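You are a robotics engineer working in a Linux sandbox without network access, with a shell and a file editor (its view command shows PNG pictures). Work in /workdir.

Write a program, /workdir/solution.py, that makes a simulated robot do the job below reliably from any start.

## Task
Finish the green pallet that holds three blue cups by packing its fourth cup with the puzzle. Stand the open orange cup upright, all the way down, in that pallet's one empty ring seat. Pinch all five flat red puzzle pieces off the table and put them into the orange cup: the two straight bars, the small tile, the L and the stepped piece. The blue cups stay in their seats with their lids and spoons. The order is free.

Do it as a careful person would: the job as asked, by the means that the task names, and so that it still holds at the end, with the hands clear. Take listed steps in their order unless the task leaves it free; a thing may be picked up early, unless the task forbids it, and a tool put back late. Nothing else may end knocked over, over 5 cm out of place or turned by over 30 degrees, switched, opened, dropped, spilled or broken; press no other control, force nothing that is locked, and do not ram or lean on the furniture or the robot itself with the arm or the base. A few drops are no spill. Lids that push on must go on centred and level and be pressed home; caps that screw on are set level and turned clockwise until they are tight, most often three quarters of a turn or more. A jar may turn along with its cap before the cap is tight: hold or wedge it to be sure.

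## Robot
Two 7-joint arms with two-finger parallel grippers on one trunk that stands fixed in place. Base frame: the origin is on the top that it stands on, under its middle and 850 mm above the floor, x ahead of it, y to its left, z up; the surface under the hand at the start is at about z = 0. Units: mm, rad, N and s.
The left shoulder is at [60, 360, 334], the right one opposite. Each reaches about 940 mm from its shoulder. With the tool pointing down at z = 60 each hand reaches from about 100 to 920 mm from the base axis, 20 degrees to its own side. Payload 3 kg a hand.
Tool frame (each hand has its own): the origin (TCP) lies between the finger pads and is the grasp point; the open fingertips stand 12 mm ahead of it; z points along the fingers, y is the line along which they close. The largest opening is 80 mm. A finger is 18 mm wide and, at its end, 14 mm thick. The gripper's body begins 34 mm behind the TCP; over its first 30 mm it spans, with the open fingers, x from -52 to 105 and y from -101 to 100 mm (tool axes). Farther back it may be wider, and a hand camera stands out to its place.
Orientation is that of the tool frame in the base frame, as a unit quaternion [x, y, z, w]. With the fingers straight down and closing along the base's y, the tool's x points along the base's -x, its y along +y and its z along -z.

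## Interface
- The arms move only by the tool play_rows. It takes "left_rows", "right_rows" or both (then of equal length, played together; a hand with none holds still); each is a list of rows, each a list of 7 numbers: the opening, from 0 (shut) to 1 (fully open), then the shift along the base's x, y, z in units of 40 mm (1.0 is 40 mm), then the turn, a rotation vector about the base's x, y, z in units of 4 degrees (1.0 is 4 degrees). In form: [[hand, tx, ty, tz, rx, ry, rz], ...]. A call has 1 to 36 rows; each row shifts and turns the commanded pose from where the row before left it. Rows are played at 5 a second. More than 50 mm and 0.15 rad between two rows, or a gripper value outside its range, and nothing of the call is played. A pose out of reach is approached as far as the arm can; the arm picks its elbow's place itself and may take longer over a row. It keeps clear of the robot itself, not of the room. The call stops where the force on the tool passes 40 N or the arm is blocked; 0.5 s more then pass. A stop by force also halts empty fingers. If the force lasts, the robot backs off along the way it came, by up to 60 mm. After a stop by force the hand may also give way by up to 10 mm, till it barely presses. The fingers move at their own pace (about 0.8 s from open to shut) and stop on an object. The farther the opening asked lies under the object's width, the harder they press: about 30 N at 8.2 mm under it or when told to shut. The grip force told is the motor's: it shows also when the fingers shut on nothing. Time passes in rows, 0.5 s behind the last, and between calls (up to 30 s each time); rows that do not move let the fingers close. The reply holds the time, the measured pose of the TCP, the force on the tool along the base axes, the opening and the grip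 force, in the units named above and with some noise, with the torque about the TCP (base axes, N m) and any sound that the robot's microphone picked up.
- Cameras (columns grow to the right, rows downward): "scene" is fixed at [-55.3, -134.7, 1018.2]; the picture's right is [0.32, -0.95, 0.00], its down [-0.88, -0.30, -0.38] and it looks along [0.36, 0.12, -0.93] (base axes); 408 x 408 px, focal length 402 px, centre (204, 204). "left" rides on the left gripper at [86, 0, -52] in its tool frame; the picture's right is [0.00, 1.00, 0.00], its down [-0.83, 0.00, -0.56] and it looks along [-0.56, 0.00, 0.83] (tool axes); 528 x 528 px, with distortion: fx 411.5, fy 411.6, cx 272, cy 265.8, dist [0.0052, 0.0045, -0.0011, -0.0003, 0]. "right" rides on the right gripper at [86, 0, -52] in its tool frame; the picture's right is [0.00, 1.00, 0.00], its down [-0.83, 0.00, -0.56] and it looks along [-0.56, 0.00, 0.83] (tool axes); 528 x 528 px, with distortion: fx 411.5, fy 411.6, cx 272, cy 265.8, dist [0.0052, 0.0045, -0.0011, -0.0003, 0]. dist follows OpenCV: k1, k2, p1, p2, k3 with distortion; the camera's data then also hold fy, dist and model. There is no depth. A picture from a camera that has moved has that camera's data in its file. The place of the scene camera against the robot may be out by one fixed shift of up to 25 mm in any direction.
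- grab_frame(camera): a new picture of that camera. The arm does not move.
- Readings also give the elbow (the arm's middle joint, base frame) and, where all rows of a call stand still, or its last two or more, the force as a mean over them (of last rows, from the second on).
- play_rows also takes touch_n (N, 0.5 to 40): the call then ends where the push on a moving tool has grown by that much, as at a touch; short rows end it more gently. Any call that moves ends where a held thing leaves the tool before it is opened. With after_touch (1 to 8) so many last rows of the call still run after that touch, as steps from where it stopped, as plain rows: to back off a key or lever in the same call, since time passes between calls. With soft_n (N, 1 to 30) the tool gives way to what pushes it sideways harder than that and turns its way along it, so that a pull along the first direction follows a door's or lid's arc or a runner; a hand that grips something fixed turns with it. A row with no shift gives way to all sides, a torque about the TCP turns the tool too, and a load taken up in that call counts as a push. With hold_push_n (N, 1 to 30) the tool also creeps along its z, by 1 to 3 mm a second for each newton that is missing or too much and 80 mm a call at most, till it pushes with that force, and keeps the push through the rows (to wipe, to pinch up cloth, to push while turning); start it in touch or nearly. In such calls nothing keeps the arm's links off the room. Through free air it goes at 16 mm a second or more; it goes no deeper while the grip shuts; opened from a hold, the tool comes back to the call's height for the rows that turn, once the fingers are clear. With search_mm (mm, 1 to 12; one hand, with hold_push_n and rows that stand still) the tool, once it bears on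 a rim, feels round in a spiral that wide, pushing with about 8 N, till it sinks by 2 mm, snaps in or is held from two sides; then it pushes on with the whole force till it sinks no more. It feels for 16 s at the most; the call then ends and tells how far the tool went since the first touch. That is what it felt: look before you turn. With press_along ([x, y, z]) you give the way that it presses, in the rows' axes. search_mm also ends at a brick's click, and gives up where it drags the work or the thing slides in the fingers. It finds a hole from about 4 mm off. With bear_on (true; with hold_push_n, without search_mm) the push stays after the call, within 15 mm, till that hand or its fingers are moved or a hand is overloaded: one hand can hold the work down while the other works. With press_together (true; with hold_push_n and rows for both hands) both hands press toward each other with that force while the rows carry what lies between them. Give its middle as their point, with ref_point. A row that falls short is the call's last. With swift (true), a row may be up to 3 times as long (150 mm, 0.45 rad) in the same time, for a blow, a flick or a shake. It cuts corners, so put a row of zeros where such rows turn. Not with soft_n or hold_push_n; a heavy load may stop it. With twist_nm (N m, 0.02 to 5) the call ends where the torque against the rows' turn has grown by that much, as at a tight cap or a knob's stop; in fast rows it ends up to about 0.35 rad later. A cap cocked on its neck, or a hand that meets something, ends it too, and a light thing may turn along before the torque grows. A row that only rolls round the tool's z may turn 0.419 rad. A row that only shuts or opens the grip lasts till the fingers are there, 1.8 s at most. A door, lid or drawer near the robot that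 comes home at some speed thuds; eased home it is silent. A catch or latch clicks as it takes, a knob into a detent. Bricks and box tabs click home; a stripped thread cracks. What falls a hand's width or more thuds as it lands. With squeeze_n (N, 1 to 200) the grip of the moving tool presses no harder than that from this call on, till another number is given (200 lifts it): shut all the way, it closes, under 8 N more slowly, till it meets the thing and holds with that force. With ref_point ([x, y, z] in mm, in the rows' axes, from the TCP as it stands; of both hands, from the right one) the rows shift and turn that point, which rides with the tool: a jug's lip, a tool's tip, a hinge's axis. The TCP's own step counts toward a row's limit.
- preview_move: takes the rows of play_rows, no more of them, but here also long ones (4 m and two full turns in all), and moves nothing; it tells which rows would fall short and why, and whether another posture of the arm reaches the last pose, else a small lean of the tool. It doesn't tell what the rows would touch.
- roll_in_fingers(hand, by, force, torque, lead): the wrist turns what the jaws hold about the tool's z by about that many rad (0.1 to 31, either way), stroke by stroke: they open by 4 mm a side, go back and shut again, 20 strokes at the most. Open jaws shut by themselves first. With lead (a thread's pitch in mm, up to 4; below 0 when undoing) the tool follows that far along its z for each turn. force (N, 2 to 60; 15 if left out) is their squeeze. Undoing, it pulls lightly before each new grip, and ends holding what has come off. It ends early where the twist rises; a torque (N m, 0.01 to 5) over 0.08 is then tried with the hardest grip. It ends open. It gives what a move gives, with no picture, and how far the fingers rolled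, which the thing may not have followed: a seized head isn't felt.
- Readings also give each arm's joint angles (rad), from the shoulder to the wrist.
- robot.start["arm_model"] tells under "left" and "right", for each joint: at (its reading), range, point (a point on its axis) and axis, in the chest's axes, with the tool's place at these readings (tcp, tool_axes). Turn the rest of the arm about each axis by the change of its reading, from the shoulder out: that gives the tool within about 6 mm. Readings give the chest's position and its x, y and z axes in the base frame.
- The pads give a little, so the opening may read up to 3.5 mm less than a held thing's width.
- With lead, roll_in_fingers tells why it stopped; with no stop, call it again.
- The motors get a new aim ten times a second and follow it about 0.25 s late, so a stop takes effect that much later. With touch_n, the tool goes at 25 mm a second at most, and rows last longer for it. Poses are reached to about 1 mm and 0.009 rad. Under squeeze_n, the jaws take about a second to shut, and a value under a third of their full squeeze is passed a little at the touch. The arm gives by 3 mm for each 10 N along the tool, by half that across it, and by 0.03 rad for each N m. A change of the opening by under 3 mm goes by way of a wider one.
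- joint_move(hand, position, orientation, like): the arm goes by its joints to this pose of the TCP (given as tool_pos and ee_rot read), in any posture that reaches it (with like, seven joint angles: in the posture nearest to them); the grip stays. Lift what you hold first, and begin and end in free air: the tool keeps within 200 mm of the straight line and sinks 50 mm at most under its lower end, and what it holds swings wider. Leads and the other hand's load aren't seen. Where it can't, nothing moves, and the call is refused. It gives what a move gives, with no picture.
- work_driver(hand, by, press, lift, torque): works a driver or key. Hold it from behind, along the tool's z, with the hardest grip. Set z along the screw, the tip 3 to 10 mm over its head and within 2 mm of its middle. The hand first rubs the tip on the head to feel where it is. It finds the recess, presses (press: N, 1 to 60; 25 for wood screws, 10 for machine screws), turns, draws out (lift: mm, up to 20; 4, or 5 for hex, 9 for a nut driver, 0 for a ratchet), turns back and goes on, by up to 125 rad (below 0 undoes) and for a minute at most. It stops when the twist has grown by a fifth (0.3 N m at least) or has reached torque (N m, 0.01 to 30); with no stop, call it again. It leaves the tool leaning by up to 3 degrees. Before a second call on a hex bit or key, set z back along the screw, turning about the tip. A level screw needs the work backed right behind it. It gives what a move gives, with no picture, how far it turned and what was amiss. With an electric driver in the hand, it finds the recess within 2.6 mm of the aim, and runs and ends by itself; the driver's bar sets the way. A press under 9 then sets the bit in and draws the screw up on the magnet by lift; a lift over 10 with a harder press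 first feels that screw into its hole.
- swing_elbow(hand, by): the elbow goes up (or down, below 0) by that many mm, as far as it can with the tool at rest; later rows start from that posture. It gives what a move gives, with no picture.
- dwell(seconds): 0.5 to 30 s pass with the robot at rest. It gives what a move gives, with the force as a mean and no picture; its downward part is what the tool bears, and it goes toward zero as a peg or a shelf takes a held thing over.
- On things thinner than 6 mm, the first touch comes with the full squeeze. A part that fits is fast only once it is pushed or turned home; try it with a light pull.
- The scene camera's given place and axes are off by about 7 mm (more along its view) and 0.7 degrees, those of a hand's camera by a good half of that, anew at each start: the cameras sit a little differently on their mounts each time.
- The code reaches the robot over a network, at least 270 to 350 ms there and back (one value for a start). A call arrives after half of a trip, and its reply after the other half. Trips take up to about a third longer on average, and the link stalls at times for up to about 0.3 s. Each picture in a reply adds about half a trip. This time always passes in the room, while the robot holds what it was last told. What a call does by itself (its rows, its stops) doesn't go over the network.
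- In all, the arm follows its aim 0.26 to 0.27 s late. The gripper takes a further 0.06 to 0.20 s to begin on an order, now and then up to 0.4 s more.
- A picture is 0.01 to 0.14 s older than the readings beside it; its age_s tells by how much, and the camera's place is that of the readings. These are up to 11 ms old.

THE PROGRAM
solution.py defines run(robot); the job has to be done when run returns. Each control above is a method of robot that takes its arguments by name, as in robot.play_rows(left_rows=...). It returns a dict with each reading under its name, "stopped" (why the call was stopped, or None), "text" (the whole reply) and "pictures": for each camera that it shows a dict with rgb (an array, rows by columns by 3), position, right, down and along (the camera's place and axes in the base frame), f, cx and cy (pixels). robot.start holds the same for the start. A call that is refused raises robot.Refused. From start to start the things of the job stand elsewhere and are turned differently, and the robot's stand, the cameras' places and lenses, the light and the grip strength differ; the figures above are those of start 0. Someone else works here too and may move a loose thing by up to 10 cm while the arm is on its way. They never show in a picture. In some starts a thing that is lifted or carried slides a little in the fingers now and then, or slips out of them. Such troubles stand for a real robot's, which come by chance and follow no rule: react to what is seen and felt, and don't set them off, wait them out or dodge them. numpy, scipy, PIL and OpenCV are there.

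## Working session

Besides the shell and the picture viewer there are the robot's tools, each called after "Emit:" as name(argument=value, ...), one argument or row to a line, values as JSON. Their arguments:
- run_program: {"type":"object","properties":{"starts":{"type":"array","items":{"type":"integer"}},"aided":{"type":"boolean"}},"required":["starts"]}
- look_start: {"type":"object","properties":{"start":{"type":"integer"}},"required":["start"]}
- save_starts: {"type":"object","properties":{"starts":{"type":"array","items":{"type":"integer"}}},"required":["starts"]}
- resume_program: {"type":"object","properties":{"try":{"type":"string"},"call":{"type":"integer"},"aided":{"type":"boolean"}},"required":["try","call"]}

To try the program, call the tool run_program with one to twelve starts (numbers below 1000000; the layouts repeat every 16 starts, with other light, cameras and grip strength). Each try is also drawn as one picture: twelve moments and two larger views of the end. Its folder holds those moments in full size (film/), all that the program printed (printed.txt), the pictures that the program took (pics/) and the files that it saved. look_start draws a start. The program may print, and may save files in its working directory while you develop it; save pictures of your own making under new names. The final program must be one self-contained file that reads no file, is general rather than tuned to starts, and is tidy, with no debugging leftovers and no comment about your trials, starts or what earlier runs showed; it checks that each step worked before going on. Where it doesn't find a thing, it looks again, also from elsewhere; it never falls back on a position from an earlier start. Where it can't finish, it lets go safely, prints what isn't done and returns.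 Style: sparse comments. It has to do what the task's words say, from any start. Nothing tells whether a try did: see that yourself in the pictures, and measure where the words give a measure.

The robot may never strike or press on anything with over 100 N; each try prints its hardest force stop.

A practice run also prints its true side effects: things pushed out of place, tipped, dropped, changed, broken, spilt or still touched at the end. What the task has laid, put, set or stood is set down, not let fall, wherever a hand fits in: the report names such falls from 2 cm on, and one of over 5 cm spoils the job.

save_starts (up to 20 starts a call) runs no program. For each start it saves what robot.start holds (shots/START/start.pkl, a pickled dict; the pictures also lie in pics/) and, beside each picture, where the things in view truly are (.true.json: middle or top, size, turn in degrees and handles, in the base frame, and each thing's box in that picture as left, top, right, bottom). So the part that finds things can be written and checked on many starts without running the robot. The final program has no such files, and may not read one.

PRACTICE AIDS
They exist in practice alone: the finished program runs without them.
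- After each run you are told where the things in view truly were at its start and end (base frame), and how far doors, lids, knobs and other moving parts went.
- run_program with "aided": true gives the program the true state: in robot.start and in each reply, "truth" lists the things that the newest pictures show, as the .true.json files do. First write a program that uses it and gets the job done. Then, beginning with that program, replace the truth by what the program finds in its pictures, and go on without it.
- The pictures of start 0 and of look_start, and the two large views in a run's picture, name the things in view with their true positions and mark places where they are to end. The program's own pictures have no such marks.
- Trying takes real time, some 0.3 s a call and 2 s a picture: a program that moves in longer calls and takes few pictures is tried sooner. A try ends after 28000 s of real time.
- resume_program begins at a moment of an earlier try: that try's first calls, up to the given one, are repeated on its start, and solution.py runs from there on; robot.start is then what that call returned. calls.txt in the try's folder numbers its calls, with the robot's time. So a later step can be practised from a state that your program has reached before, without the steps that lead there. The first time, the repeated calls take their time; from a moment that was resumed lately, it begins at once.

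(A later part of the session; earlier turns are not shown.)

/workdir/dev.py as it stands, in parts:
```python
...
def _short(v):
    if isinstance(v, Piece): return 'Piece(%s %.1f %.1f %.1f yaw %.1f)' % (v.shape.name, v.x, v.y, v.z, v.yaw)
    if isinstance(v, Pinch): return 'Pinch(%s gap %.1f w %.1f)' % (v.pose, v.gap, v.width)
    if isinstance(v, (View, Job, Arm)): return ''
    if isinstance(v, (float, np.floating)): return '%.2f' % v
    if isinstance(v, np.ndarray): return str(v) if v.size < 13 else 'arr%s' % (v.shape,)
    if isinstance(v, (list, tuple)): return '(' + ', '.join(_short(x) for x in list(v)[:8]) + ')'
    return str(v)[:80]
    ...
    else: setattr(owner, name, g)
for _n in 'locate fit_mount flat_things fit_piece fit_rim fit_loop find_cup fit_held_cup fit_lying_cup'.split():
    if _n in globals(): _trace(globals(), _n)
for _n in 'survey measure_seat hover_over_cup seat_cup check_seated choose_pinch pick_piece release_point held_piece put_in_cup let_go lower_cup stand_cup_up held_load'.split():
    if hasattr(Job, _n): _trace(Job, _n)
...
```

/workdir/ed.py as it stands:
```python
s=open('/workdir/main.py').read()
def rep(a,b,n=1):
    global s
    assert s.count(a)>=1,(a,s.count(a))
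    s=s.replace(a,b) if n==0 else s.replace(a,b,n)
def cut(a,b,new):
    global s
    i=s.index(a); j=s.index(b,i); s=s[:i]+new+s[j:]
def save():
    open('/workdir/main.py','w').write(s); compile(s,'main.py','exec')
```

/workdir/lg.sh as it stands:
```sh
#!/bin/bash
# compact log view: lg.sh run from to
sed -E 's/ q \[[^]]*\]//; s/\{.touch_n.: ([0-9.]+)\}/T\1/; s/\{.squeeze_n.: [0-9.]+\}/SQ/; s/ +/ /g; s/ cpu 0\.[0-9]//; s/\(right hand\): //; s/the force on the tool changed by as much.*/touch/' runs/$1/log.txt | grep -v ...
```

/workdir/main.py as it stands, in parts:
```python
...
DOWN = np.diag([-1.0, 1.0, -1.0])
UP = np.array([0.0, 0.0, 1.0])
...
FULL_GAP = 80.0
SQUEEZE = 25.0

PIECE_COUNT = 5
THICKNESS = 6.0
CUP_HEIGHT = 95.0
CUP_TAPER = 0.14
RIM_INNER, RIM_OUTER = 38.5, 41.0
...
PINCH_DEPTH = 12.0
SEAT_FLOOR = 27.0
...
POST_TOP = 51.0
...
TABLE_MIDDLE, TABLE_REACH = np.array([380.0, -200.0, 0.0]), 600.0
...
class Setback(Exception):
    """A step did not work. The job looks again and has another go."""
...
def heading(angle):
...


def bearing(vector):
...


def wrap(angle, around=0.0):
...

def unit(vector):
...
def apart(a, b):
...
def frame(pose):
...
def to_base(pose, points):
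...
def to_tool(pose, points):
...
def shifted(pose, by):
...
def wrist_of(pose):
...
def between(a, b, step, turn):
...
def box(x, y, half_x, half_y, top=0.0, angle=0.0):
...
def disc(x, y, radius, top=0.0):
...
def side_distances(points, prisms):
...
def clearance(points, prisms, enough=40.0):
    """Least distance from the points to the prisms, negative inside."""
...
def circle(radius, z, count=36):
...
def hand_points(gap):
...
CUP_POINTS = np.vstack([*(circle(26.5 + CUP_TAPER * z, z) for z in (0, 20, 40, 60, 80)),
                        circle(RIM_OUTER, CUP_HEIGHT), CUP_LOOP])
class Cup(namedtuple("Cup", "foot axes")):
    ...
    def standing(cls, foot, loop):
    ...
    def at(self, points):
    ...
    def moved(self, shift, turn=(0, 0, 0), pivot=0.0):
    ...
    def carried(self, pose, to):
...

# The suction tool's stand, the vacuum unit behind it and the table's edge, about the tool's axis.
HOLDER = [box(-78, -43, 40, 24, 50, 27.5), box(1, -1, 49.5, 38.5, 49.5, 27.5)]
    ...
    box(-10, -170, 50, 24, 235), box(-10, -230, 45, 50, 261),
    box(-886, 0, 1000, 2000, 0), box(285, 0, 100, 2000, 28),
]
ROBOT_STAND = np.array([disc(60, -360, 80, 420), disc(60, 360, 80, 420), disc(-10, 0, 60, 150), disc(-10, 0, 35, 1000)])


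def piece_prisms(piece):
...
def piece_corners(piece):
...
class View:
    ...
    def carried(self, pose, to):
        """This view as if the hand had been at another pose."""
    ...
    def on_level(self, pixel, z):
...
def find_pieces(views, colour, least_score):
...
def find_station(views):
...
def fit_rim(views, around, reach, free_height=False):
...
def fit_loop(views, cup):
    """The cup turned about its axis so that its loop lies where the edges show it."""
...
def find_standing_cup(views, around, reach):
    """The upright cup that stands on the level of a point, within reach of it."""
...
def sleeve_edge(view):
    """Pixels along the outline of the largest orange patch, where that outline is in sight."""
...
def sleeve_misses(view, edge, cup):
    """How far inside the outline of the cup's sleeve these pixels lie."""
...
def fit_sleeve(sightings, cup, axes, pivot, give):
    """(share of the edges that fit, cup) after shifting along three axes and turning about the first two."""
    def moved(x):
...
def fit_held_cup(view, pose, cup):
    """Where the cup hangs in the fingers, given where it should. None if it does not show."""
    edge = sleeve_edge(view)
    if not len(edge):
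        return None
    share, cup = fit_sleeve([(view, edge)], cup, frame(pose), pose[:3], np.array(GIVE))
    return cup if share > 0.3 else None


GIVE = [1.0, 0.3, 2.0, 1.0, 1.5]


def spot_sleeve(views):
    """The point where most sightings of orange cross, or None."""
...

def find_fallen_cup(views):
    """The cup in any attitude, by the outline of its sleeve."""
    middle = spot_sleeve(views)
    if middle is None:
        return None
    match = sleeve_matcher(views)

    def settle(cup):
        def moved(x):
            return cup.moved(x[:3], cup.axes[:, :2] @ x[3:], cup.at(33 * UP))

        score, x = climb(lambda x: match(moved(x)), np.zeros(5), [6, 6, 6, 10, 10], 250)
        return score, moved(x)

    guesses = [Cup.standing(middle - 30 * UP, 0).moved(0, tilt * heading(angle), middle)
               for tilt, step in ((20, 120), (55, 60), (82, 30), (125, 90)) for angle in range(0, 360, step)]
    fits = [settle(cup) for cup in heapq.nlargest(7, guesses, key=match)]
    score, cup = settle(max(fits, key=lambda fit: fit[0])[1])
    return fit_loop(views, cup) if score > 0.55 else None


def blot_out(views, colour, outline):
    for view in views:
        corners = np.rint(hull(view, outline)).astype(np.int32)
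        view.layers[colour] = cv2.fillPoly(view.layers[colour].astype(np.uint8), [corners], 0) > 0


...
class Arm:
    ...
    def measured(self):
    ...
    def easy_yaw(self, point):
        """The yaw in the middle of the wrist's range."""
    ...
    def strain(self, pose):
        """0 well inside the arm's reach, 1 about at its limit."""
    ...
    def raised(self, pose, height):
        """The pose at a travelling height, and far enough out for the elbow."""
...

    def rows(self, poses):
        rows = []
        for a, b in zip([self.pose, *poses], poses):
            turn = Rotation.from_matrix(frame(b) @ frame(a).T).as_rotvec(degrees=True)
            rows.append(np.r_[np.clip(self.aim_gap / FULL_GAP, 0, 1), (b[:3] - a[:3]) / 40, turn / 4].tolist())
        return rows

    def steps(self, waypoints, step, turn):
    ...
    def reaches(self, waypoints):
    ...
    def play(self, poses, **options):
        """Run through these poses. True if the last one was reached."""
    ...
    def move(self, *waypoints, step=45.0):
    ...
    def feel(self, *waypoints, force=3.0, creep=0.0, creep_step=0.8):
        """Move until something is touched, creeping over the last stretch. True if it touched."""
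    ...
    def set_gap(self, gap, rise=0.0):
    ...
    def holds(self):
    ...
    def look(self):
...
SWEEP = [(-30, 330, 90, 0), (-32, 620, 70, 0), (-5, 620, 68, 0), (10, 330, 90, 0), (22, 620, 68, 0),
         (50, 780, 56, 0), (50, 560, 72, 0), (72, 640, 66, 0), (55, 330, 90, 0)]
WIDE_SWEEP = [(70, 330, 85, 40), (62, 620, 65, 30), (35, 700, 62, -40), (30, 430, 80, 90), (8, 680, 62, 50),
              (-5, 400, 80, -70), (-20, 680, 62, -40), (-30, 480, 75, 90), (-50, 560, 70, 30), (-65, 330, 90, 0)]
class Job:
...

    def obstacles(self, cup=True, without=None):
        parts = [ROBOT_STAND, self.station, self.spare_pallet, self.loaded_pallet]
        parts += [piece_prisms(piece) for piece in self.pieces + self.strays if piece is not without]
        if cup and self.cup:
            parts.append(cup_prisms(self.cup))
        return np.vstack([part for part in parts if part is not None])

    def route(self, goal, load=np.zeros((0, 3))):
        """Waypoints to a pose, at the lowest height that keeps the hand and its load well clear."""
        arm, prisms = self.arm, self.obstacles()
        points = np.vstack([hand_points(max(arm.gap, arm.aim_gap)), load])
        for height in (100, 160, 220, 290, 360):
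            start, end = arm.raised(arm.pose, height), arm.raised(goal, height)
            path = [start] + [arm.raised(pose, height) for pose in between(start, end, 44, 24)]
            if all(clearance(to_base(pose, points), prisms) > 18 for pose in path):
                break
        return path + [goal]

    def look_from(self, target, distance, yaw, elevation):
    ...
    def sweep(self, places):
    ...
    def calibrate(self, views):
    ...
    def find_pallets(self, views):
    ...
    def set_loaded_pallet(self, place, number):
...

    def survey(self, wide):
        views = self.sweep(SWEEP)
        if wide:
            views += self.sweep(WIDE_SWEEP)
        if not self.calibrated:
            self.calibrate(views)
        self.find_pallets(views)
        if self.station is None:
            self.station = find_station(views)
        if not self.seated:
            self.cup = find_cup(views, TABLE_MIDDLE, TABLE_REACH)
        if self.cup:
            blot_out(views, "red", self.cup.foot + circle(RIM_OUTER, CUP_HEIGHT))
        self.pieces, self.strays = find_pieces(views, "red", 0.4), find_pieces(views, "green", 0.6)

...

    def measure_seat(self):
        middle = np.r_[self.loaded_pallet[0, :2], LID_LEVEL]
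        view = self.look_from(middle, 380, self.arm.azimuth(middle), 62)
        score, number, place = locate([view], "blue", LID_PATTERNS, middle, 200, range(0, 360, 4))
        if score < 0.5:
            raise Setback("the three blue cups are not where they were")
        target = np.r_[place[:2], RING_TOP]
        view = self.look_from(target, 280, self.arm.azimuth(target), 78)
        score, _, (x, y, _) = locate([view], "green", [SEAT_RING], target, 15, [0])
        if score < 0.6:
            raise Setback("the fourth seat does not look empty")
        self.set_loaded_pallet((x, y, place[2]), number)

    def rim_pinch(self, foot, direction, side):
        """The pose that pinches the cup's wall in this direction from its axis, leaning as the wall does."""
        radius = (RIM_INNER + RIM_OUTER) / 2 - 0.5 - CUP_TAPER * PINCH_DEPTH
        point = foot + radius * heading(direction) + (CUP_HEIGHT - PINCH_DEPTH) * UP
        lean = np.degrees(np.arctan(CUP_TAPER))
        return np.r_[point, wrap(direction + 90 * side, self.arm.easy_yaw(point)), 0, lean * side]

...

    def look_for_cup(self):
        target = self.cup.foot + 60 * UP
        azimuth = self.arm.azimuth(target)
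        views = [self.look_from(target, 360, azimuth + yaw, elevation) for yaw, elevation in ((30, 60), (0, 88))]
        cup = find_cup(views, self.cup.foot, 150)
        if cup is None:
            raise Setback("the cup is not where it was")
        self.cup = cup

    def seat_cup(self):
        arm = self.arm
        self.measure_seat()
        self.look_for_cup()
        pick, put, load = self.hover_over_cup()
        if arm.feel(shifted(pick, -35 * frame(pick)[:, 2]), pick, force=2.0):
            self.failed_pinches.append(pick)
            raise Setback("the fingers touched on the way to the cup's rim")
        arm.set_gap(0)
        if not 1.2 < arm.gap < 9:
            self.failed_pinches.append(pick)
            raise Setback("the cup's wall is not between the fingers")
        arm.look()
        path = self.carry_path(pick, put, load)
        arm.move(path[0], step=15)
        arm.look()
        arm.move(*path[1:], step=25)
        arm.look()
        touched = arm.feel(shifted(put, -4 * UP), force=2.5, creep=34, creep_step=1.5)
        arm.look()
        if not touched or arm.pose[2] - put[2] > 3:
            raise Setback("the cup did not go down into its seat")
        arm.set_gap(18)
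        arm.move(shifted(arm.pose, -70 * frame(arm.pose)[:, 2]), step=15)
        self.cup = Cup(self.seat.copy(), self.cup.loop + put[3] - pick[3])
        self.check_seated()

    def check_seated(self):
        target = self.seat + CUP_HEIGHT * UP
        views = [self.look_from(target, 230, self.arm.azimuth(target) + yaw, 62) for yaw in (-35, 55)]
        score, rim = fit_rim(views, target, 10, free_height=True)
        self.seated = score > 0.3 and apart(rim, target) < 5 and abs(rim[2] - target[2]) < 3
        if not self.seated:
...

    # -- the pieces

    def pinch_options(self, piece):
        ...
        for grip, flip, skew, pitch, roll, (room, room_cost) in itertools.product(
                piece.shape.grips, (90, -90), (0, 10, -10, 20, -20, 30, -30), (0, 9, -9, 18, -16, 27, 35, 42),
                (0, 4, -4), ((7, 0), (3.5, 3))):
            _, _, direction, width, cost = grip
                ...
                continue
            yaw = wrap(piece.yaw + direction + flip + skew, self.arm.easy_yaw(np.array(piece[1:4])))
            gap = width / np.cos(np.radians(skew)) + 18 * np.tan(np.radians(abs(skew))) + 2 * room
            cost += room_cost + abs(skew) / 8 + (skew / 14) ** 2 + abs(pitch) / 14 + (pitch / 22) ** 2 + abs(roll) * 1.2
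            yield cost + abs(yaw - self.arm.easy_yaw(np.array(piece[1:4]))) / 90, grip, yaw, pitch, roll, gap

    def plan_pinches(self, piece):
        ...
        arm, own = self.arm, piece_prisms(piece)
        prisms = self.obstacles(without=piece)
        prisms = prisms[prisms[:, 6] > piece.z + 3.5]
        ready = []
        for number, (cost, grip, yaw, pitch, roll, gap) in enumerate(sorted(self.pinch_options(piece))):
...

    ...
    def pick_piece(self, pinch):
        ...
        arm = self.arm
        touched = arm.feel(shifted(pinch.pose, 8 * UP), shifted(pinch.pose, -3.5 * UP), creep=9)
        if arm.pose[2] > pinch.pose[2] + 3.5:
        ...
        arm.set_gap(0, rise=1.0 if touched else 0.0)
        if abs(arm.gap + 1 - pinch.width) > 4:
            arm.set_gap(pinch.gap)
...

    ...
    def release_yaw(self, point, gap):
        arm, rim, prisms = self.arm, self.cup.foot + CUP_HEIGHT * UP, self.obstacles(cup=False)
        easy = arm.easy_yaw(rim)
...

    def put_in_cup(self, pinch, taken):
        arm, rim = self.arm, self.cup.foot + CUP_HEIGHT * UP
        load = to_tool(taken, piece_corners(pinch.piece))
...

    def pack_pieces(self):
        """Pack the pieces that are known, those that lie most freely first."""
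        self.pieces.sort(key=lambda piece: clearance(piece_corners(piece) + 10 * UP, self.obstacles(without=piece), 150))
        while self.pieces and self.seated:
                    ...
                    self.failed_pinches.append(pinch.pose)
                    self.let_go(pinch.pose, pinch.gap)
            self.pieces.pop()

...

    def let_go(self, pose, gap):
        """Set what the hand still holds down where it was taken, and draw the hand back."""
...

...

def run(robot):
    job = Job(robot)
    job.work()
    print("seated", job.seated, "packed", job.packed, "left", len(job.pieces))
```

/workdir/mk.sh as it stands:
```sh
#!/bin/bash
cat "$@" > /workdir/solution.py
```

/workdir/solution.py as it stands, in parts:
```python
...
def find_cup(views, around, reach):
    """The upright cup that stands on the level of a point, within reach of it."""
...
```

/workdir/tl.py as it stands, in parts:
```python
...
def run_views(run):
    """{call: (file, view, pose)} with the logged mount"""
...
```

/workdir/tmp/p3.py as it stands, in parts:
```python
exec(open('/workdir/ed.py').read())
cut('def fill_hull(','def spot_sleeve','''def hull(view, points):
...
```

```bash
cd /workdir && cat > tmp/p4.py <<'E'
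exec(open('/workdir/ed.py').read())
rep('''GIVE = [1.0, 0.3, 2.0, 1.0, 1.5]


''','')
rep('np.array(GIVE)','np.array([1.0, 0.3, 2.0, 1.0, 1.5])')
cut('def find_fallen_cup(','def blot_out','''def find_fallen_cup(views):
    """The cup in any attitude, by the outline of its sleeve."""
    middle = spot_sleeve(views)
    if middle is None:
        return None
    sightings = [(view, sleeve_edge(view)) for view in views]
    sightings = [(view, edge[::2]) for view, edge in sightings
                 if len(edge) and np.linalg.norm(view.on_level(edge.mean(axis=0), middle[2]) - middle) < 45][:4]
    if len(sightings) < 2:
        return None
    guesses = [Cup.standing(middle - 30 * UP, 0).moved(0, tilt * heading(angle), middle)
               for tilt, step in ((20, 120), (55, 60), (82, 30), (125, 90)) for angle in range(0, 360, step)]
    guesses.sort(key=lambda cup: sum(np.abs(sleeve_misses(view, edge, cup)).mean() for view, edge in sightings))
    fits = [fit_sleeve(sightings, cup, cup.axes, middle, np.full(5, 40.0)) for cup in guesses[:10]]
    share, cup = max(fits, key=lambda fit: fit[0])
    return fit_loop(views, cup) if share > 0.4 else None


''')
rep('''box(-886, 0, 1000, 2000, 0), box(285''','''box(285''')
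rep('''# The suction tool's stand, the vacuum unit behind it and the table's edge, about the tool's axis.''',
    '''# The suction tool's stand, the vacuum unit behind it and the conveyor, about the tool's axis.''')
rep('''ROBOT_STAND = np.array([disc(60, -360, 80, 420), disc(60, 360, 80, 420), disc(-10, 0, 60, 150), disc(-10, 0, 35, 1000)])''',
'''ROBOT_STAND = np.array([disc(60, -360, 80, 420), disc(60, 360, 80, 420), disc(-10, 0, 60, 150), disc(-10, 0, 35, 1000)])
TABLE = np.array([box(0, 0, 2000, 2000)])''')
rep('''    def rows(self''','''    def pose_at(self, point, axes):
        pose = np.r_[point, Rotation.from_matrix(axes @ DOWN).as_euler("ZYX", degrees=True)]
        pose[3] = wrap(pose[3], self.easy_yaw(wrist_of(pose)))
        return pose

    def rows(self''')
cut('    def obstacles(self','    def route(','''    def obstacles(self, without=None, above=-1.0):
        parts = [TABLE, ROBOT_STAND, self.station, self.spare_pallet, self.loaded_pallet]
        parts += [piece_prisms(piece) for piece in self.pieces + self.strays if piece is not without]
        if self.cup and self.cup is not without:
            parts.append(self.cup.prisms())
        prisms = np.vstack([part for part in parts if part is not None])
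        return prisms[prisms[:, 6] > above]

''')
cut('    def survey(','    def measure_seat','''    def find_cup(self, views, around, reach):
        cup = find_standing_cup(views, around * [1, 1, 0], reach)
        if cup is None and self.seat is not None:
            cup = find_standing_cup(views, self.seat, 8)
        return cup or find_fallen_cup(views)

    def survey(self, wide):
        views = self.sweep(SWEEP)
        if wide:
            views += self.sweep(WIDE_SWEEP)
        if wide and self.seat is not None:
            views += [self.look_from(self.seat, 400, self.arm.azimuth(self.seat) + yaw, 66) for yaw in (-70, 0, 70)]
        if not self.calibrated:
            self.calibrate(views)
        self.find_pallets(views)
        if self.station is None:
            self.station = find_station(views)
        if not self.seated:
            self.cup = self.find_cup(views, TABLE_MIDDLE, TABLE_REACH)
        if self.cup:
            blot_out(views, "red", self.cup.at(circle(RIM_OUTER, CUP_HEIGHT)))
        self.pieces, self.strays = find_pieces(views, "red", 0.4), find_pieces(views, "green", 0.6)

    # -- the cup

''')
cut('    def rim_pinch(','    # -- the pieces','''    def look_for_cup(self):
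        arm, target = self.arm, self.cup.at(60 * UP)
        azimuth = arm.azimuth(target)
        places = [(azimuth + 30, 60), (azimuth, 88)]
        if self.cup.tilt > 30:
            places += [(azimuth + 110, 62), (bearing(-self.cup.axes[:, 2]), 48)]
        elif self.cup.tilt > 0:
            places += [(azimuth - 50, 52), (azimuth + 100, 56)]
        cup = self.find_cup([self.look_from(target, 360, *place) for place in places], target, 150)
        if cup is None:
            raise Setback("the cup is not where it was")
        self.cup = cup

    def rim_pinch(self, cup, direction, side, slant):
        """The pose that pinches the wall this far round from the loop, leaning as the wall does and slanted along it."""
        depth = PINCH_DEPTH - abs(slant) / 6
        radius = (RIM_INNER + RIM_OUTER) / 2 - 0.5 - CUP_TAPER * depth
        lean = np.degrees(np.arctan(CUP_TAPER))
        turn = Rotation.from_euler("ZXY", [direction + 90 * side, lean * side, slant], degrees=True).as_matrix()
        return self.arm.pose_at(cup.at(radius * heading(direction) + (CUP_HEIGHT - depth) * UP), cup.axes @ turn @ DOWN)

    def plan_cup(self, foot):
        """(pick pose, put pose, gap) of the ways to stand the cup on this point, the roomiest and easiest first."""
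        arm, cup, prisms = self.arm, self.cup, self.obstacles(without=self.cup)

        def awkwardness(pose, gap):
            room = clearance(to_base(pose, hand_points(gap)), prisms)
            return max(0, 18 - room) + 100 * (room < 2) + 10 * max(arm.strain(pose), arm.strain(shifted(pose, 70 * UP)))

        picks = []
        for grip in itertools.product(range(60, 301, 15), (1, -1), (0, 15, 25, 35, -15, -25) if cup.tilt > 15 else [0]):
            direction, side, slant = grip
            pick = self.rim_pinch(cup, *grip)
            loop_in_view = abs(wrap(direction - 80 * side)) < 50
            cost = 5 * loop_in_view + (slant / 14) ** 2 + (pick[4] / 35) ** 2 + (pick[5] / 20) ** 2 + self.bad_luck(pick)
            if frame(pick)[2, 2] < -0.4:
                picks += [(cost + gap_cost + awkwardness(pick, gap), grip, gap) for gap, gap_cost in ((32, 0), (18, 8))]
        goals = [Cup.standing(foot, loop) for loop in range(0, 360, 15)]
        tall = self.obstacles(without=cup, above=POST_TOP + 1)
        goal_costs = [max(0, 14 - clearance(goal.at(CUP_POINTS + 25 * UP), tall)) for goal in goals]
        plans = []
        for cost, grip, gap in sorted(picks)[:30]:
            pick = self.rim_pinch(cup, *grip)
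            puts = [self.rim_pinch(goal, *grip) for goal in goals]
            costs = [extra + awkwardness(put, 18) + abs(pick[3] - put[3]) / 60 for put, extra in zip(puts, goal_costs)]
            plans += [(cost + costs[i], pick, puts[i], gap) for i in np.argsort(costs)[:2]]
        return [plan[1:] for plan in sorted(plans, key=lambda plan: plan[0]) if plan[0] < 100]

    def bad_luck(self, pose):
        return 6 * sum(apart(pose, old) < 12 and np.abs(pose[3:] - old[3:]).max() < 12 for old in self.failed_pinches)

    def carry_path(self, pick, put, load):
        """A low way for the cup that crosses the pallet only at its free corner."""
        arm, prisms = self.arm, self.obstacles(without=self.cup)
        outward = unit(np.r_[self.seat[:2] - self.loaded_pallet[0, :2], 0]) * (apart(put, self.seat) < 60)
        points = np.vstack([hand_points(5), load])
        for level, out in ((POST_TOP + 13, 90), (POST_TOP + 13, 140), (110, 90), (170, 0)):
            start, end = (shifted(pose, max(30, level - to_base(pose, load)[:, 2].min()) * UP) for pose in (pick, put))
            corner = shifted(end, out * outward)
            path = [start, *(arm.raised(pose, 0) for pose in between(start, corner, 25, 12)), *between(corner, end, 25, 12)]
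            if all(clearance(to_base(pose, points), prisms) > 8 for pose in path):
                break
        return path

    def cup_approach(self, pick):
        """The hovering pose and the pose in front of the rim."""
        entry = shifted(pick, 30 * self.cup.axes[:, 2])
        return shifted(entry, -45 * frame(pick)[:, 2]), entry

    def hover_over_cup(self, foot):
        arm = self.arm
        for pick, put, arm.aim_gap in self.plan_cup(foot)[:40]:
            load = to_tool(pick, self.cup.at(CUP_POINTS))
            hover, entry = self.cup_approach(pick)
            way = self.route(hover)
            if arm.reaches(way + [entry, pick] + self.carry_path(pick, put, load) + [put]):
                break
        else:
            raise Setback("no way to carry the cup was found")
        arm.move(*way)
        view = arm.look()
        if self.cup.tilt > 0:
            seen = fit_held_cup(view, pick, self.cup)
            if seen and np.linalg.norm(seen.rim - self.cup.rim) > 10:
                raise Setback("the cup has rolled away")
            return pick, put
        score, rim = fit_rim([view], self.cup.rim, 12)
        if score < 0.3:
            raise Setback("the cup is not where it was")
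        pick, self.cup = shifted(pick, rim - self.cup.rim), self.cup.moved(rim - self.cup.rim)
        return pick, put

    def grip_cup(self, pick):
        arm, gap = self.arm, self.arm.aim_gap
        hover, entry = self.cup_approach(pick)
        if not arm.feel(entry, pick, force=2.0):
            arm.set_gap(0)
            if 1.2 < arm.gap < 11:
                return
            arm.set_gap(gap)
        self.failed_pinches.append(pick)
        arm.play(arm.steps([entry, hover], 15, 8))
        raise Setback("the cup's wall did not come between the fingers")

    def lower_cup(self, cup, put):
        """Lower the cup, which would be where `cup` says with the hand at `put`, till it stands."""
        arm = self.arm
        for _ in range(3):
            now = arm.measured()
            held = fit_held_cup(arm.look(), now, cup.carried(put, now)) if arm.holds() else None
            if held is None:
                raise Setback("the cup does not show in the hand")
            held = held.carried(now, put)
            level = Rotation.align_vectors([UP], [held.axes[:, 2]])[0].as_matrix()
            aim = arm.pose_at(cup.foot + level @ (put[:3] - held.foot), level @ frame(put))
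            aim[3] = wrap(aim[3], put[3])
            above = np.r_[aim[:2], max(arm.pose[2], aim[2] + 32), aim[3:]]
            arm.move(above, step=10)
            touched = arm.feel(shifted(aim, -9 * UP), force=2.5, creep=38, creep_step=1.5)
            if touched and arm.holds() and arm.pose[2] - aim[2] < 8:
                arm.set_gap(18)
                arm.move(shifted(arm.pose, 70 * UP), step=15)
                return
            arm.move(np.r_[arm.pose[:2], above[2], arm.pose[3:]], step=15)
        raise Setback("the cup did not go all the way down")

    def move_cup(self, foot):
        arm = self.arm
        pick, put = self.hover_over_cup(foot)
        load, goal = to_tool(pick, self.cup.at(CUP_POINTS)), self.cup.carried(pick, put)
        path, (hover, entry) = self.carry_path(pick, put, load), self.cup_approach(pick)
        self.grip_cup(pick)
        self.cup = None
        try:
            arm.move(path[0], step=15)
            arm.move(*path[1:], step=25)
            self.lower_cup(goal, put)
        except Setback:
            if arm.holds():
                self.put_back(pick, 18, load)
                arm.play(arm.steps([entry, hover], 15, 8))
            raise
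        self.cup = Cup.standing(foot, bearing(goal.axes[:, 0]))

    def free_spot(self):
        """A clear place on the table, near the cup and in easy reach."""
        spots = np.array([self.arm.shoulder * [1, 1, 0] + radius * heading(azimuth)
                          for radius in range(320, 521, 20) for azimuth in range(-10, 66, 4)])
        room = side_distances(spots, self.obstacles(without=self.cup, above=1)).min(axis=1)
        return spots[np.argmax(np.minimum(room, 85) - 0.1 * np.linalg.norm(spots - self.cup.foot, axis=1))]

    def seat_cup(self):
        if self.cup.foot[2] > SEAT_FLOOR - 6 and apart(self.cup.foot, self.seat) < 8 and self.check_seated():
            return
        if self.cup.tilt > 0 or self.cup.foot[2] > 0:
            self.look_for_cup()
            self.move_cup(self.free_spot())
        self.measure_seat()
        self.look_for_cup()
        if self.cup.tilt > 0:
            raise Setback("the cup does not stand upright")
        self.move_cup(self.seat)
        if not self.check_seated():
            raise Setback("the cup does not stand right in its seat")

    def check_seated(self):
        target = self.seat + CUP_HEIGHT * UP
        views = [self.look_from(target, 230, self.arm.azimuth(target) + yaw, 62) for yaw in (-35, 55)]
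        score, rim = fit_rim(views, target, 10, free_height=True)
        self.seated = score > 0.3 and apart(rim, target) < 5 and abs(rim[2] - target[2]) < 3
        if self.seated:
            self.cup = Cup.standing(rim - CUP_HEIGHT * UP, bearing(self.cup.axes[:, 0]))
        return self.seated

''')
rep('''        prisms = self.obstacles(without=piece)
        prisms = prisms[prisms[:, 6] > piece.z + 3.5]
''','''        prisms = self.obstacles(without=piece, above=piece.z + 3.5)
''')
rep('(0, 9, -9, 18, -16, 27, 35, 42)','(0, 9, -9, 18, -16, 27, -25, 35, 42, 48)')
rep('''            yaw = wrap(piece.yaw + direction + flip + skew, self.arm.easy_yaw(np.array(piece[1:4])))
''','''            yaw = piece.yaw + direction + flip + skew
            easy = self.arm.easy_yaw(np.array(piece[1:4]) + 207 * np.sin(np.radians(pitch)) * heading(yaw))
            yaw = wrap(yaw, easy)
''')
rep('abs(yaw - self.arm.easy_yaw(np.array(piece[1:4]))) / 90','abs(yaw - easy) / 90')
rep('self.cup.foot + circle(RIM_OUTER, CUP_HEIGHT)','self.cup.at(circle(RIM_OUTER, CUP_HEIGHT))',0)
rep('self.cup.foot + CUP_HEIGHT * UP, self.obstacles(cup=False)','self.cup.rim, self.obstacles(without=self.cup)')
rep('arm, rim = self.arm, self.cup.foot + CUP_HEIGHT * UP','arm, rim = self.arm, self.cup.rim')
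rep('''clearance(piece_corners(piece) + 10 * UP, self.obstacles(without=piece), 150))''','''clearance(piece_corners(piece), self.obstacles(without=piece, above=1), 150))''')
cut('''        touched = arm.feel(shifted(pinch.pose, 8 * UP)''','''        if abs(arm.gap + 1''','''        touched = arm.feel(shifted(pinch.pose, 8 * UP), shifted(pinch.pose, 3.5 * UP), creep=3)
        if not touched:
            depth = 1.3 if pinch.piece.z == 0 else -3.5
            touched = arm.feel(shifted(arm.pose, (pinch.pose[2] + depth - arm.measured()[2]) * UP), creep=9)
        if arm.pose[2] > pinch.pose[2] + 3.5:
            raise Setback("the fingers touched something above the piece's foot")
        arm.set_gap(0, rise=1.0 if touched else 0.0)
''')
rep('''                    self.let_go(pinch.pose, pinch.gap)
''','''                    if self.arm.holds():
                        self.put_back(pinch.pose, pinch.gap, to_tool(pinch.pose, piece_corners(pinch.piece)))
                    self.arm.play(self.arm.steps([shifted(self.arm.pose, -55 * frame(self.arm.pose)[:, 2])], 15, 8))
''')
cut('    def let_go(','XXXX' if 0 else 'def run(robot)','''    def put_back(self, pose, gap, load):
        """Set what the hand holds down where it was taken."""
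        arm = self.arm
        arm.play(arm.steps(self.route(shifted(pose, 45 * UP), load), 25, 8))
        arm.feel(shifted(arm.pose, (pose[2] - 3 - arm.pose[2]) * UP), force=2.5, creep=24, creep_step=1.2)
        arm.set_gap(gap)

    def park_left_arm(self):
        left = Arm(self.robot, "left")
        left.play(left.steps([shifted(left.pose, 60 * UP), np.array([260.0, 380, 560, 0, 0, 0])], 45, 8))

    def work(self):
        self.park_left_arm()
        wide, idle = False, 0
        while idle < PATIENCE:
            self.survey(wide)
            if self.seated and not self.pieces and (self.packed >= PIECE_COUNT or wide) and self.check_seated():
                break
            packed = self.packed
            wide = self.cup is None or self.seat is None or self.packed + len(self.pieces) < PIECE_COUNT
            try:
                if not self.seated and self.cup and self.seat is not None:
                    self.seat_cup()
                self.pack_pieces()
            except (Setback, self.robot.Refused) as setback:
                print("Setback:", setback)
            idle = 0 if packed < self.packed <= PIECE_COUNT else idle + 1
        self.arm.play(self.arm.steps([self.arm.raised(self.arm.pose, 330)], 45, 8))

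    def report(self):
        if not self.seated:
            print("Not done: the orange cup does not stand in its seat.")
        if self.packed < PIECE_COUNT:
            print(f"Not done: only {self.packed} of {PIECE_COUNT} red pieces were seen going into the cup.")
        elif self.seated:
            print("Done: the cup is seated and holds the five red pieces.")


''')
cut('def run(robot)','    job.work()','''def run(robot):
    job = Job(robot)
''')
rep('''    print("seated", job.seated, "packed", job.packed, "left", len(job.pieces))''','''    job.report()''')
rep('SQUEEZE = 25.0\n','SQUEEZE = 25.0\nPATIENCE = 6\n')
save()
E
python3 tmp/p4.py
python3 - <<'E'
s=open('/workdir/dev.py').read()
s=s.replace("'locate fit_mount flat_things fit_piece fit_rim fit_loop find_cup fit_held_cup fit_lying_cup'","'locate fit_mount flat_things fit_piece fit_rim find_standing_cup fit_held_cup find_fallen_cup spot_sleeve'")
s=s.replace("let_go lower_cup stand_cup_up held_load","put_back lower_cup move_cup grip_cup free_spot")
s=s.replace("    if isinstance(v, Pinch)","    if isinstance(v, Cup): return 'Cup(%s axis %s loop %s tilt %.1f)' % (v.foot.round(1), v.axes[:, 2], v.axes[:, 0], v.tilt)\n    if isinstance(v, Pinch)")
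open('/workdir/dev.py','w').write(s)
E
python3 -m pyflakes main.py 2>/dev/null; cat > t8.py <<'E'
exec(open('tl.py').read())
V,L=run_views('012_start7'); v=view(V[44]); p=V[44][3]; p0=V[40][3]
rim=np.array(re.search(r'\[([^\]]*)\]\)',[l for l in L if l.startswith('[ 37') and 'fit_rim' in l][0][18:]).group(1).split(),float)
nom=Cup.standing(rim-95*UP,0).carried(p0,p); A=frame(p)
for sh,tu in (((0,0,0),(0,0,0)),((0,0,-8),(0,0,0)),((0,0,-15),(0,0,0)),((5,0,0),(0,0,0)),((0,0,0),(0,10,0)),((0,0,0),(0,-10,0)),((0,0,-5),(0,20,0)),((0,0,0),(6,0,0))):
    f=fit_held_cup(v,p,nom.moved(A@np.array(sh,float),A@np.array(tu,float),p[:3])); print(sh,tu,f and ((f.foot-nom.foot)@A,round(f.tilt,1)))
class R: start={'right_finger_gap':80,'right_ee_rot':[0,1,0,0],'right_tool_pos':[400,-400,300]}
j=Job(R); j.set_loaded_pallet((453,221,0),0)
for cup in [Cup.standing(np.array([341.,-32,0]),0)]+[Cup.standing(np.array([350.,-20,26]),60).moved(0,81.3*heading(a),np.array([350.,-20,26])) for a in range(0,360,45)]:
    j.cup=cup; t=time.time(); foot=j.seat if cup.tilt==0 else j.free_spot(); P=j.plan_cup(foot)
    print(cup.axes[:,2],foot,len(P),P[0] if P else '',round(time.time()-t,1))
E
python3 t8.py
```

```text
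(0, 0, 0) (0, 0, 0) (array([-0.3 , -0.3 , -0.19]), np.float64(1.0))
(0, 0, -8) (0, 0, 0) (array([-0.18, -0.3 , -0.6 ]), np.float64(0.9))
(0, 0, -15) (0, 0, 0) (array([-0.11, -0.29, -0.89]), np.float64(0.8))
(5, 0, 0) (0, 0, 0) (array([-0.11, -0.28, -0.9 ]), np.float64(0.8))
(0, 0, 0) (0, 10, 0) (array([-0.34, -0.3 ,  0.1 ]), np.float64(1.1))
(0, 0, 0) (0, -10, 0) (array([-0.25, -0.28, -0.51]), np.float64(0.9))
(0, 0, -5) (0, 20, 0) (array([-0.23, -0.3 , -0.14]), np.float64(1.1))
(0, 0, 0) (6, 0, 0) (array([-0.35, -0.38, -0.04]), np.float64(1.1))
[0. 0. 1.] [453. 221.  27.] 60 (array([308.46, -50.79,  83.  , 120.  ,   0.  ,  -7.97]), array([415.43, 221.  , 110.  ,  90.  ,   0.  ,  -7.97]), 32) 1.6
[ 0.   -0.99  0.15] [342.83 -22.94   0.  ] 56 (array([ 316.76, -104.91,   58.41,   54.18,  -35.17,   34.97]), array([309.58,  -3.75,  88.83,  54.45,  34.61,  -9.7 ]), 32) 1.5
[ 0.7  -0.7   0.15] [342.83 -22.94   0.  ] 48 (array([ 383.95, -107.91,   39.18,  -51.07,   56.36,    2.17]), array([342.83, -61.09,  87.17,  -3.7 , -24.74,   8.78]), 32) 1.6
[ 0.99 -0.    0.15] [342.83 -22.94   0.  ] 60 (array([436.16, -58.15,  39.18,  -6.07,  56.36,   2.17]), array([342.83, -61.09,  87.17,  -3.7 , -24.74,   8.78]), 32) 1.1
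[0.7  0.7  0.15] [342.83 -22.94   0.  ] 16 (array([433.55,  16.53,  58.41, 189.18, -35.17,  34.97]), array([352.76, -60.02,  88.83, 189.45,  34.61,  -9.7 ]), 32) 1.5
[0.   0.99 0.15] [342.83 -22.94   0.  ] 60 (array([311.85,  66.16,  39.18,  96.07,  56.36,  -2.17]), array([304.67, -22.94,  87.17,  93.7 , -24.74,  -8.78]), 32) 1.9
[-0.7   0.7   0.15] [342.83 -22.94   0.  ] 60 (array([262.09,  13.95,  39.18, 141.07,  56.36,  -2.17]), array([315.85, -49.92,  87.17, 138.7 , -24.74,  -8.78]), 32) 1.2
[-0.99  0.    0.15] [342.83 -22.94   0.  ] 16 (array([265.09, -53.24,  58.41,  35.82, -35.17, -34.97]), array([362.02, -56.18,  88.83,  35.55,  34.61,   9.7 ]), 32) 1.2
[-0.7  -0.7   0.15] [342.83 -22.94   0.  ] 60 (array([265.39, -52.81,  48.63, 189.09,  60.97, -28.61]), array([333.01,  13.69,  85.5 , 192.87, -14.85,   8.25]), 32) 1.1
```

```bash
cd /workdir && sed -i 's/(0, 15, 25, 35, -15, -25) if cup.tilt/(0, 15, 25, 35, -15, -25, -35) if cup.tilt/' main.py && ./mk.sh main.py dev.py && tail -3 runs/012_start1/calls.txt
```

```text
41 109.2 s play_rows
42 109.5 s grab_frame
43 112.4 s play_rows
```

Emit:
resume_program(
  try="012_start1",
  call=43,
)

```text
start 1: the program ran to its end; ended at 915 s after 296 calls; force stops 0; side effects: none; picture: runs/014_start1/film.png
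truly, at the start (base frame, mm): cup middle [349.0, -34.0, 48.0], turned -4.0 degrees; loaded pallet front right seat top [453.0, 221.0, 27.0], turned -90.0 degrees; L-shaped puzzle piece middle [198.0, -124.0, 3.0], turned -86.0 degrees; stepped puzzle piece middle [248.0, -298.0, 3.0], turned -54.0 degrees; puzzle tile middle [540.0, -478.0, 3.0], turned 108.0 degrees; puzzle bar middle [573.0, -398.0, 3.0], turned -155.0 degrees; puzzle bar middle [445.0, -175.0, 3.0], turned 85.0 degrees; lid stopper middle [555.0, 211.0, 131.0], turned to 0.0 degrees (shut 0.0, open 80.0); coffee spoon middle [596.0, 183.0, 92.0], turned -66.0 degrees; cup lid middle [570.0, 224.0, 119.0], turned -54.0 degrees; cup middle [572.0, 215.0, 75.0], turned -54.0 degrees; suction tool middle [525.0, -608.0, 60.0], turned -152.0 degrees; lid stopper middle [578.0, 316.0, 131.0], turned to 0.0 degrees (shut 0.0, open 80.0); cup lid middle [450.0, 325.0, 119.0], turned 141.0 degrees; cup pallet middle [250.0, -605.0, 25.0], turned -90.0 degrees; puzzle tile middle [270.0, -99.0, 3.0], turned -90.0 degrees
truly, at the end (base frame, mm): cup middle [459.0, 214.0, 75.0], turned -63.0 degrees; loaded pallet front right seat top [453.0, 222.0, 27.0], turned -90.0 degrees; L-shaped puzzle piece middle [457.0, 224.0, 49.0], turned -84.0 degrees; stepped puzzle piece middle [459.0, 212.0, 58.0], turned 57.0 degrees; puzzle tile middle [462.0, 218.0, 53.0], turned 157.0 degrees; puzzle bar middle [454.0, 223.0, 40.0], turned -134.0 degrees; puzzle bar middle [456.0, 222.0, 34.0], turned 132.0 degrees; lid stopper middle [555.0, 211.0, 131.0], turned to 0.0 degrees (shut 0.0, open 80.0); cup lid middle [570.0, 224.0, 119.0], turned -54.0 degrees; cup lid middle [450.0, 325.0, 119.0], turned 141.0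 degrees; lid stopper middle [459.0, 344.0, 131.0], turned to 0.0 degrees (shut 0.0, open 80.0); coffee spoon middle [596.0, 183.0, 92.0], turned -62.0 degrees; lid stopper middle [578.0, 316.0, 131.0], turned to 0.0 degrees (shut 0.0, open 80.0); cup lid middle [565.0, 329.0, 119.0], turned 74.0 degrees; coffee spoon middle [415.0, 358.0, 92.0], turned 133.0 degrees; cup middle [572.0, 215.0, 75.0], turned -54.0 degrees
truly, parts that move: lid stopper turns from 0 (shut) to 80 (open) degrees: 0 at the start, 0 to 0 on the way, 0 at the end; lid stopper turns from 0 (shut) to 80 (open) degrees: 0 at the start, 0 to 0 on the way, 0 at the end; lid stopper turns from 0 (shut) to 80 (open) degrees: 0 at the start, 0 to 0 on the way, 0 at the end; lid stopper turns from 0 (shut) to 80 (open) degrees: 0 at the start, 0 to 0 on the way, 0 at the end
Setback: the cup does not show in the hand
Setback: the cup does not show in the hand
Setback: the cup is not where it was
Setback: the stepped piece is not where it was
Setback: a move ended early (stopped in row 29 (right hand): the held thing left the tool; the commanded pose is now the measured one)
Done: the cup is seated and holds the five red pieces.
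```

```bash
cd /workdir && ./lg.sh 014_start1 0 175 185 | grep -v -e "grab" -e fit_rim -e "locate" -e flat_things -e fit_piece | awk '!(/play r/ && /gap (79|80)/)' | head -90
```

```text
[ 1 112s 81r] play l 4 [259.3 378. 559.9] [0. 0.1 0. ] F [-0.7, 0.9, -0.6] gap 80.0 
[ 2 113s 82r] play r 5 [353.9 93.8 329.1] [140.6 0. -7.8] F [1.1, -0.7, -0.7] gap 0.0 
[ 26 158s 128r] fit_mount () -> [-0.83 0.5 3.1 0.26 -0.09 -0.62]
[ 26 158s 141r] find_standing_cup () -> None cpu 6.3
[ 26 158s 144r] find_standing_cup () -> None cpu 2.6
[ 26 158s 144r] spot_sleeve () -> [357.31 -28.61 44. ]
[ 26 158s 147r] find_fallen_cup () -> Cup([364.1 -1.1 25.7] axis [-0.31 -0.93 0.18] loop [ 0.78 -0.36 -0.52] tilt 79.4) cpu 3.2
[ 26 158s 156r] survey () -> None cpu 30.9
[ 34 205s 187r] find_standing_cup () -> None
[ 34 205s 188r] find_standing_cup () -> None cpu 1.5
[ 34 205s 188r] spot_sleeve () -> [356.53 -29.33 56. ]
[ 34 205s 191r] find_fallen_cup () -> Cup([363.6 -0.8 27.3] axis [-0.3 -0.94 0.16] loop [ 0.75 -0.34 -0.56] tilt 80.5) cpu 2.7
[ 34 205s 191r] free_spot () -> [368.54 7.7 0. ]
[ 35 205s 196r] preview every row is in reach
[ 36 217s 199r] play r 20 [ 300.1 -133.4 97.6] [ 33.5 -31.7 39.2] F [-0.3, 0.5, 0.6] gap 31.6 
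[ 37 217s 202r] fit_held_cup () -> None
[ 37 217s 202r] hover_over_cup () -> ([308.43 -71.56 63.61 33.72 -31.62 39.04], [341.39 34.84 88.83 39.45 34.61 -9.7 ]) cpu 1.8
[ 38 223s 205r] play r 21 T2.0 [308.8 -72.1 62.6] [ 33.5 -31.5 39.2] F [-0.2, 0.6, 1.1] gap 31.6 
[ 39 225s 207r] play r 3 SQ [308.9 -72.3 62.9] [ 33.7 -31.8 38.9] F [0.3, 0.2, 1.9] gap 4.6 
[ 39 225s 207r] grip_cup () -> None
[ 40 227s 209r] play r 6 [307.3 -70.9 129.4] [ 33.6 -31.6 39. ] F [-0.1, 0.0, -1.0] gap 4.6 
[ 41 233s 215r] play r 24 [341.6 33.4 152.1] [39.3 34.3 -9.5] F [-0.5, -1.0, -0.8] gap 4.6 
[ 42 233s 217r] fit_held_cup () -> None
[ 42 233s 217r] !! lower_cup the cup does not show in the hand
[ 43 238s 223r] play r 20 [309.7 -72.1 110.4] [ 33.7 -31.5 39. ] F [-0.6, 0.0, -0.3] gap 4.5 
[ 44 245s 231r] play r 28 T2.5 [310. -71.5 63.5] [ 33.8 -31.5 38.9] F [-0.4, 0.1, -0.8] gap 4.5 STOP stopped in row 28 touch
[ 45 246s 232r] play r 3 SQ [310. -71.5 63.5] [ 33.8 -31.5 38.9] F [0.1, -0.1, 0.0] gap 18.6 
[ 45 246s 232r] put_back () -> None
[ 46 248s 235r] play r 6 [ 300.1 -133.6 97.6] [ 33.8 -31.5 38.9] F [0.4, -0.1, -0.2] gap 18.6 
[ 46 248s 235r] !! move_cup the cup does not show in the hand
[ 46 248s 235r] !! seat_cup the cup does not show in the hand
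[ 47 251s 236r] play r 6 [ 337.5 -123.3 331.4] [ 33.8 -31.5 38.8] F [0.1, 0.1, -0.3] gap 18.6 
[ 65 281s 279r] find_standing_cup () -> None cpu 3.6
[ 65 281s 281r] find_standing_cup () -> None cpu 2.3
[ 65 281s 281r] spot_sleeve () -> [354.19 -30.73 44. ]
[ 65 281s 284r] find_fallen_cup () -> Cup([364.7 -0.4 25.1] axis [-0.29 -0.94 0.18] loop [ 0.78 -0.35 -0.52] tilt 79.6) cpu 2.7
[ 65 281s 294r] survey () -> None cpu 25.2
[ 73 325s 324r] find_standing_cup () -> None
[ 73 325s 325r] find_standing_cup () -> None cpu 1.0
[ 73 325s 325r] spot_sleeve () -> [356.77 -28.79 56. ]
[ 73 325s 327r] find_fallen_cup () -> Cup([364.4 -0.1 27.1] axis [-0.29 -0.94 0.16] loop [ 0.79 -0.33 -0.52] tilt 80.7) cpu 2.6
[ 73 325s 327r] free_spot () -> [368.54 7.7 0. ]
[ 74 325s 332r] preview every row is in reach
[ 75 337s 336r] play r 20 [ 299.9 -132.1 97.4] [ 36.1 -33.5 36.3] F [0.3, 0.3, 0.3] gap 32.4 
[ 76 337s 338r] fit_held_cup () -> None
[ 76 337s 338r] hover_over_cup () -> ([308.49 -71.23 61.51 36.01 -33.54 36.42], [341.39 34.84 88.83 39.45 34.61 -9.7 ]) cpu 1.9
[ 77 342s 342r] play r 21 T2.0 [308.5 -71.8 62.8] [ 36.1 -33.4 36.3] F [0.6, -0.1, -0.1] gap 32.4 
[ 78 344s 343r] play r 3 SQ [308.5 -71.9 62.7] [ 36.1 -33.4 36.3] F [-0.1, -0.8, -0.5] gap 4.8 
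[ 78 344s 343r] grip_cup () -> None
[ 79 346s 345r] play r 6 [308.6 -70.8 127.2] [ 36.1 -33.4 36.3] F [-1.2, -0.5, -0.4] gap 4.8 
[ 80 352s 351r] play r 22 [340.8 34.1 152.3] [39.6 34.6 -9.6] F [-0.2, 0.0, -0.4] gap 4.7 
[ 81 352s 353r] fit_held_cup () -> None
[ 81 352s 353r] !! lower_cup the cup does not show in the hand
[ 82 357s 358r] play r 17 [316.7 -61.5 107.9] [ 36.1 -32. 35. ] F [-0.5, -0.1, -0.3] gap 0.0 STOP stopped in row 17 the held thing left the tool; the commanded pose is now the measured 
[ 83 363s 364r] play r 29 T2.5 [316.2 -62.1 58.1] [ 36.2 -31.8 34.8] F [0.2, 0.3, 0.6] gap 0.0 
[ 84 365s 366r] play r 3 SQ [316.2 -62.2 58.1] [ 36.2 -31.8 34.8] F [0.2, 0.5, 0.0] gap 17.8 
[ 84 365s 366r] put_back () -> None
[ 85 367s 368r] play r 6 [ 298.2 -131.8 96.3] [ 36. -33.4 36.5] F [-0.8, 0.1, -0.1] gap 17.8 
[ 85 367s 368r] !! move_cup the cup does not show in the hand
[ 85 367s 368r] !! seat_cup the cup does not show in the hand
[ 86 369s 370r] play r 6 [ 337.4 -120.1 332.5] [ 36.2 -33.2 36.2] F [-0.2, 0.2, -0.4] gap 17.8 
[104 400s 411r] find_standing_cup () -> None cpu 3.7
[104 400s 414r] find_standing_cup () -> None cpu 2.4
[104 400s 414r] spot_sleeve () -> [389.54 -8.93 28. ]
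[104 400s 417r] find_fallen_cup () -> Cup([405.9 4.9 26.3] axis [-0.76 -0.62 0.19] loop [ 0.51 -0.75 -0.42] tilt 79.1) cpu 3.0
[104 400s 430r] survey () -> None cpu 26.8
[112 446s 468r] find_standing_cup () -> None
[112 446s 469r] find_standing_cup () -> None cpu 1.2
[112 446s 469r] spot_sleeve () -> [388.49 -18.86 52. ]
[112 446s 471r] find_fallen_cup () -> Cup([405.6 4.8 28.6] axis [-0.75 -0.64 0.17] loop [ 0.51 -0.72 -0.47] tilt 80.4) cpu 2.2
[112 446s 471r] free_spot () -> [407.33 -0.33 0. ]
[113 446s 476r] preview every row is in reach
[114 461s 482r] play r 36 [275.6 -49.2 105.4] [-172.6 61.1 -25.7] F [0.5, -0.1, -0.6] gap 32.5 
[115 462s 483r] play r 2 [263.9 -66.1 76.4] [-172.8 61. -25.8] F [-0.2, -0.2, 0.5] gap 32.5 
[116 462s 485r] fit_held_cup () -> Cup([406. 5.7 28.5] axis [-0.76 -0.64 0.14] loop [ 0.52 -0.72 -0.47] tilt 81.8)
[116 462s 485r] hover_over_cup () -> ([318.69 -20.96 51.73 187.79 60.97 -25.2 ], [397.51 36.3 85.5 192.87 -14.85 8.25]) cpu 1.6
[117 468s 491r] play r 21 T2.0 [318.4 -20.1 53.3] [-171.8 60.9 -24.7] F [-0.4, 0.5, 0.1] gap 32.5 
[118 470s 493r] play r 3 SQ [318.4 -20.1 53.3] [-171.8 60.9 -24.7] F [0.6, -0.2, -0.1] gap 3.6 
[118 470s 493r] grip_cup () -> None
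[119 472s 496r] play r 6 [317.6 -19.5 112.6] [-171.8 60.9 -24.7] F [0.0, 1.3, -0.9] gap 3.6 
[120 477s 503r] play r 22 [396.3 37.2 150.1] [-167.5 -14.8 8.1] F [-0.1, 0.0, 0.0] gap 3.6 
[121 477s 505r] fit_held_cup () -> Cup([402.2 1.3 60.8] axis [ 0.02 -0.01 1. ] loop [-0.01 -1. -0.01] tilt 1.1)
[122 479s 508r] play r 2 [399.5 36.7 149.4] [-167.4 -13.9 9. ] F [-0.4, 0.0, -0.3] gap 3.6 
[123 486s 516r] play r 34 T2.5 [400.2 36.9 91.4] [-167.4 -13.9 9. ] F [-0.3, 0.8, 0.0] gap 3.6 STOP stopped in row 28 touch
[124 487s 519r] play r 3 SQ [400.2 36.9 91.3] [-167.4 -13.9 9. ] F [-0.6, -0.4, -0.1] gap 17.4 
[125 489s 521r] play r 6 [400.2 36.5 161.6] [-167.4 -13.9 9. ] F [-0.2, 0.0, -0.2] gap 17.4 
[125 489s 521r] lower_cup () -> None
[125 489s 521r] move_cup () -> None cpu 1.9
[129 502s 537r] measure_seat () -> None cpu 4.3
[133 510s 545r] find_standing_cup () -> None
```

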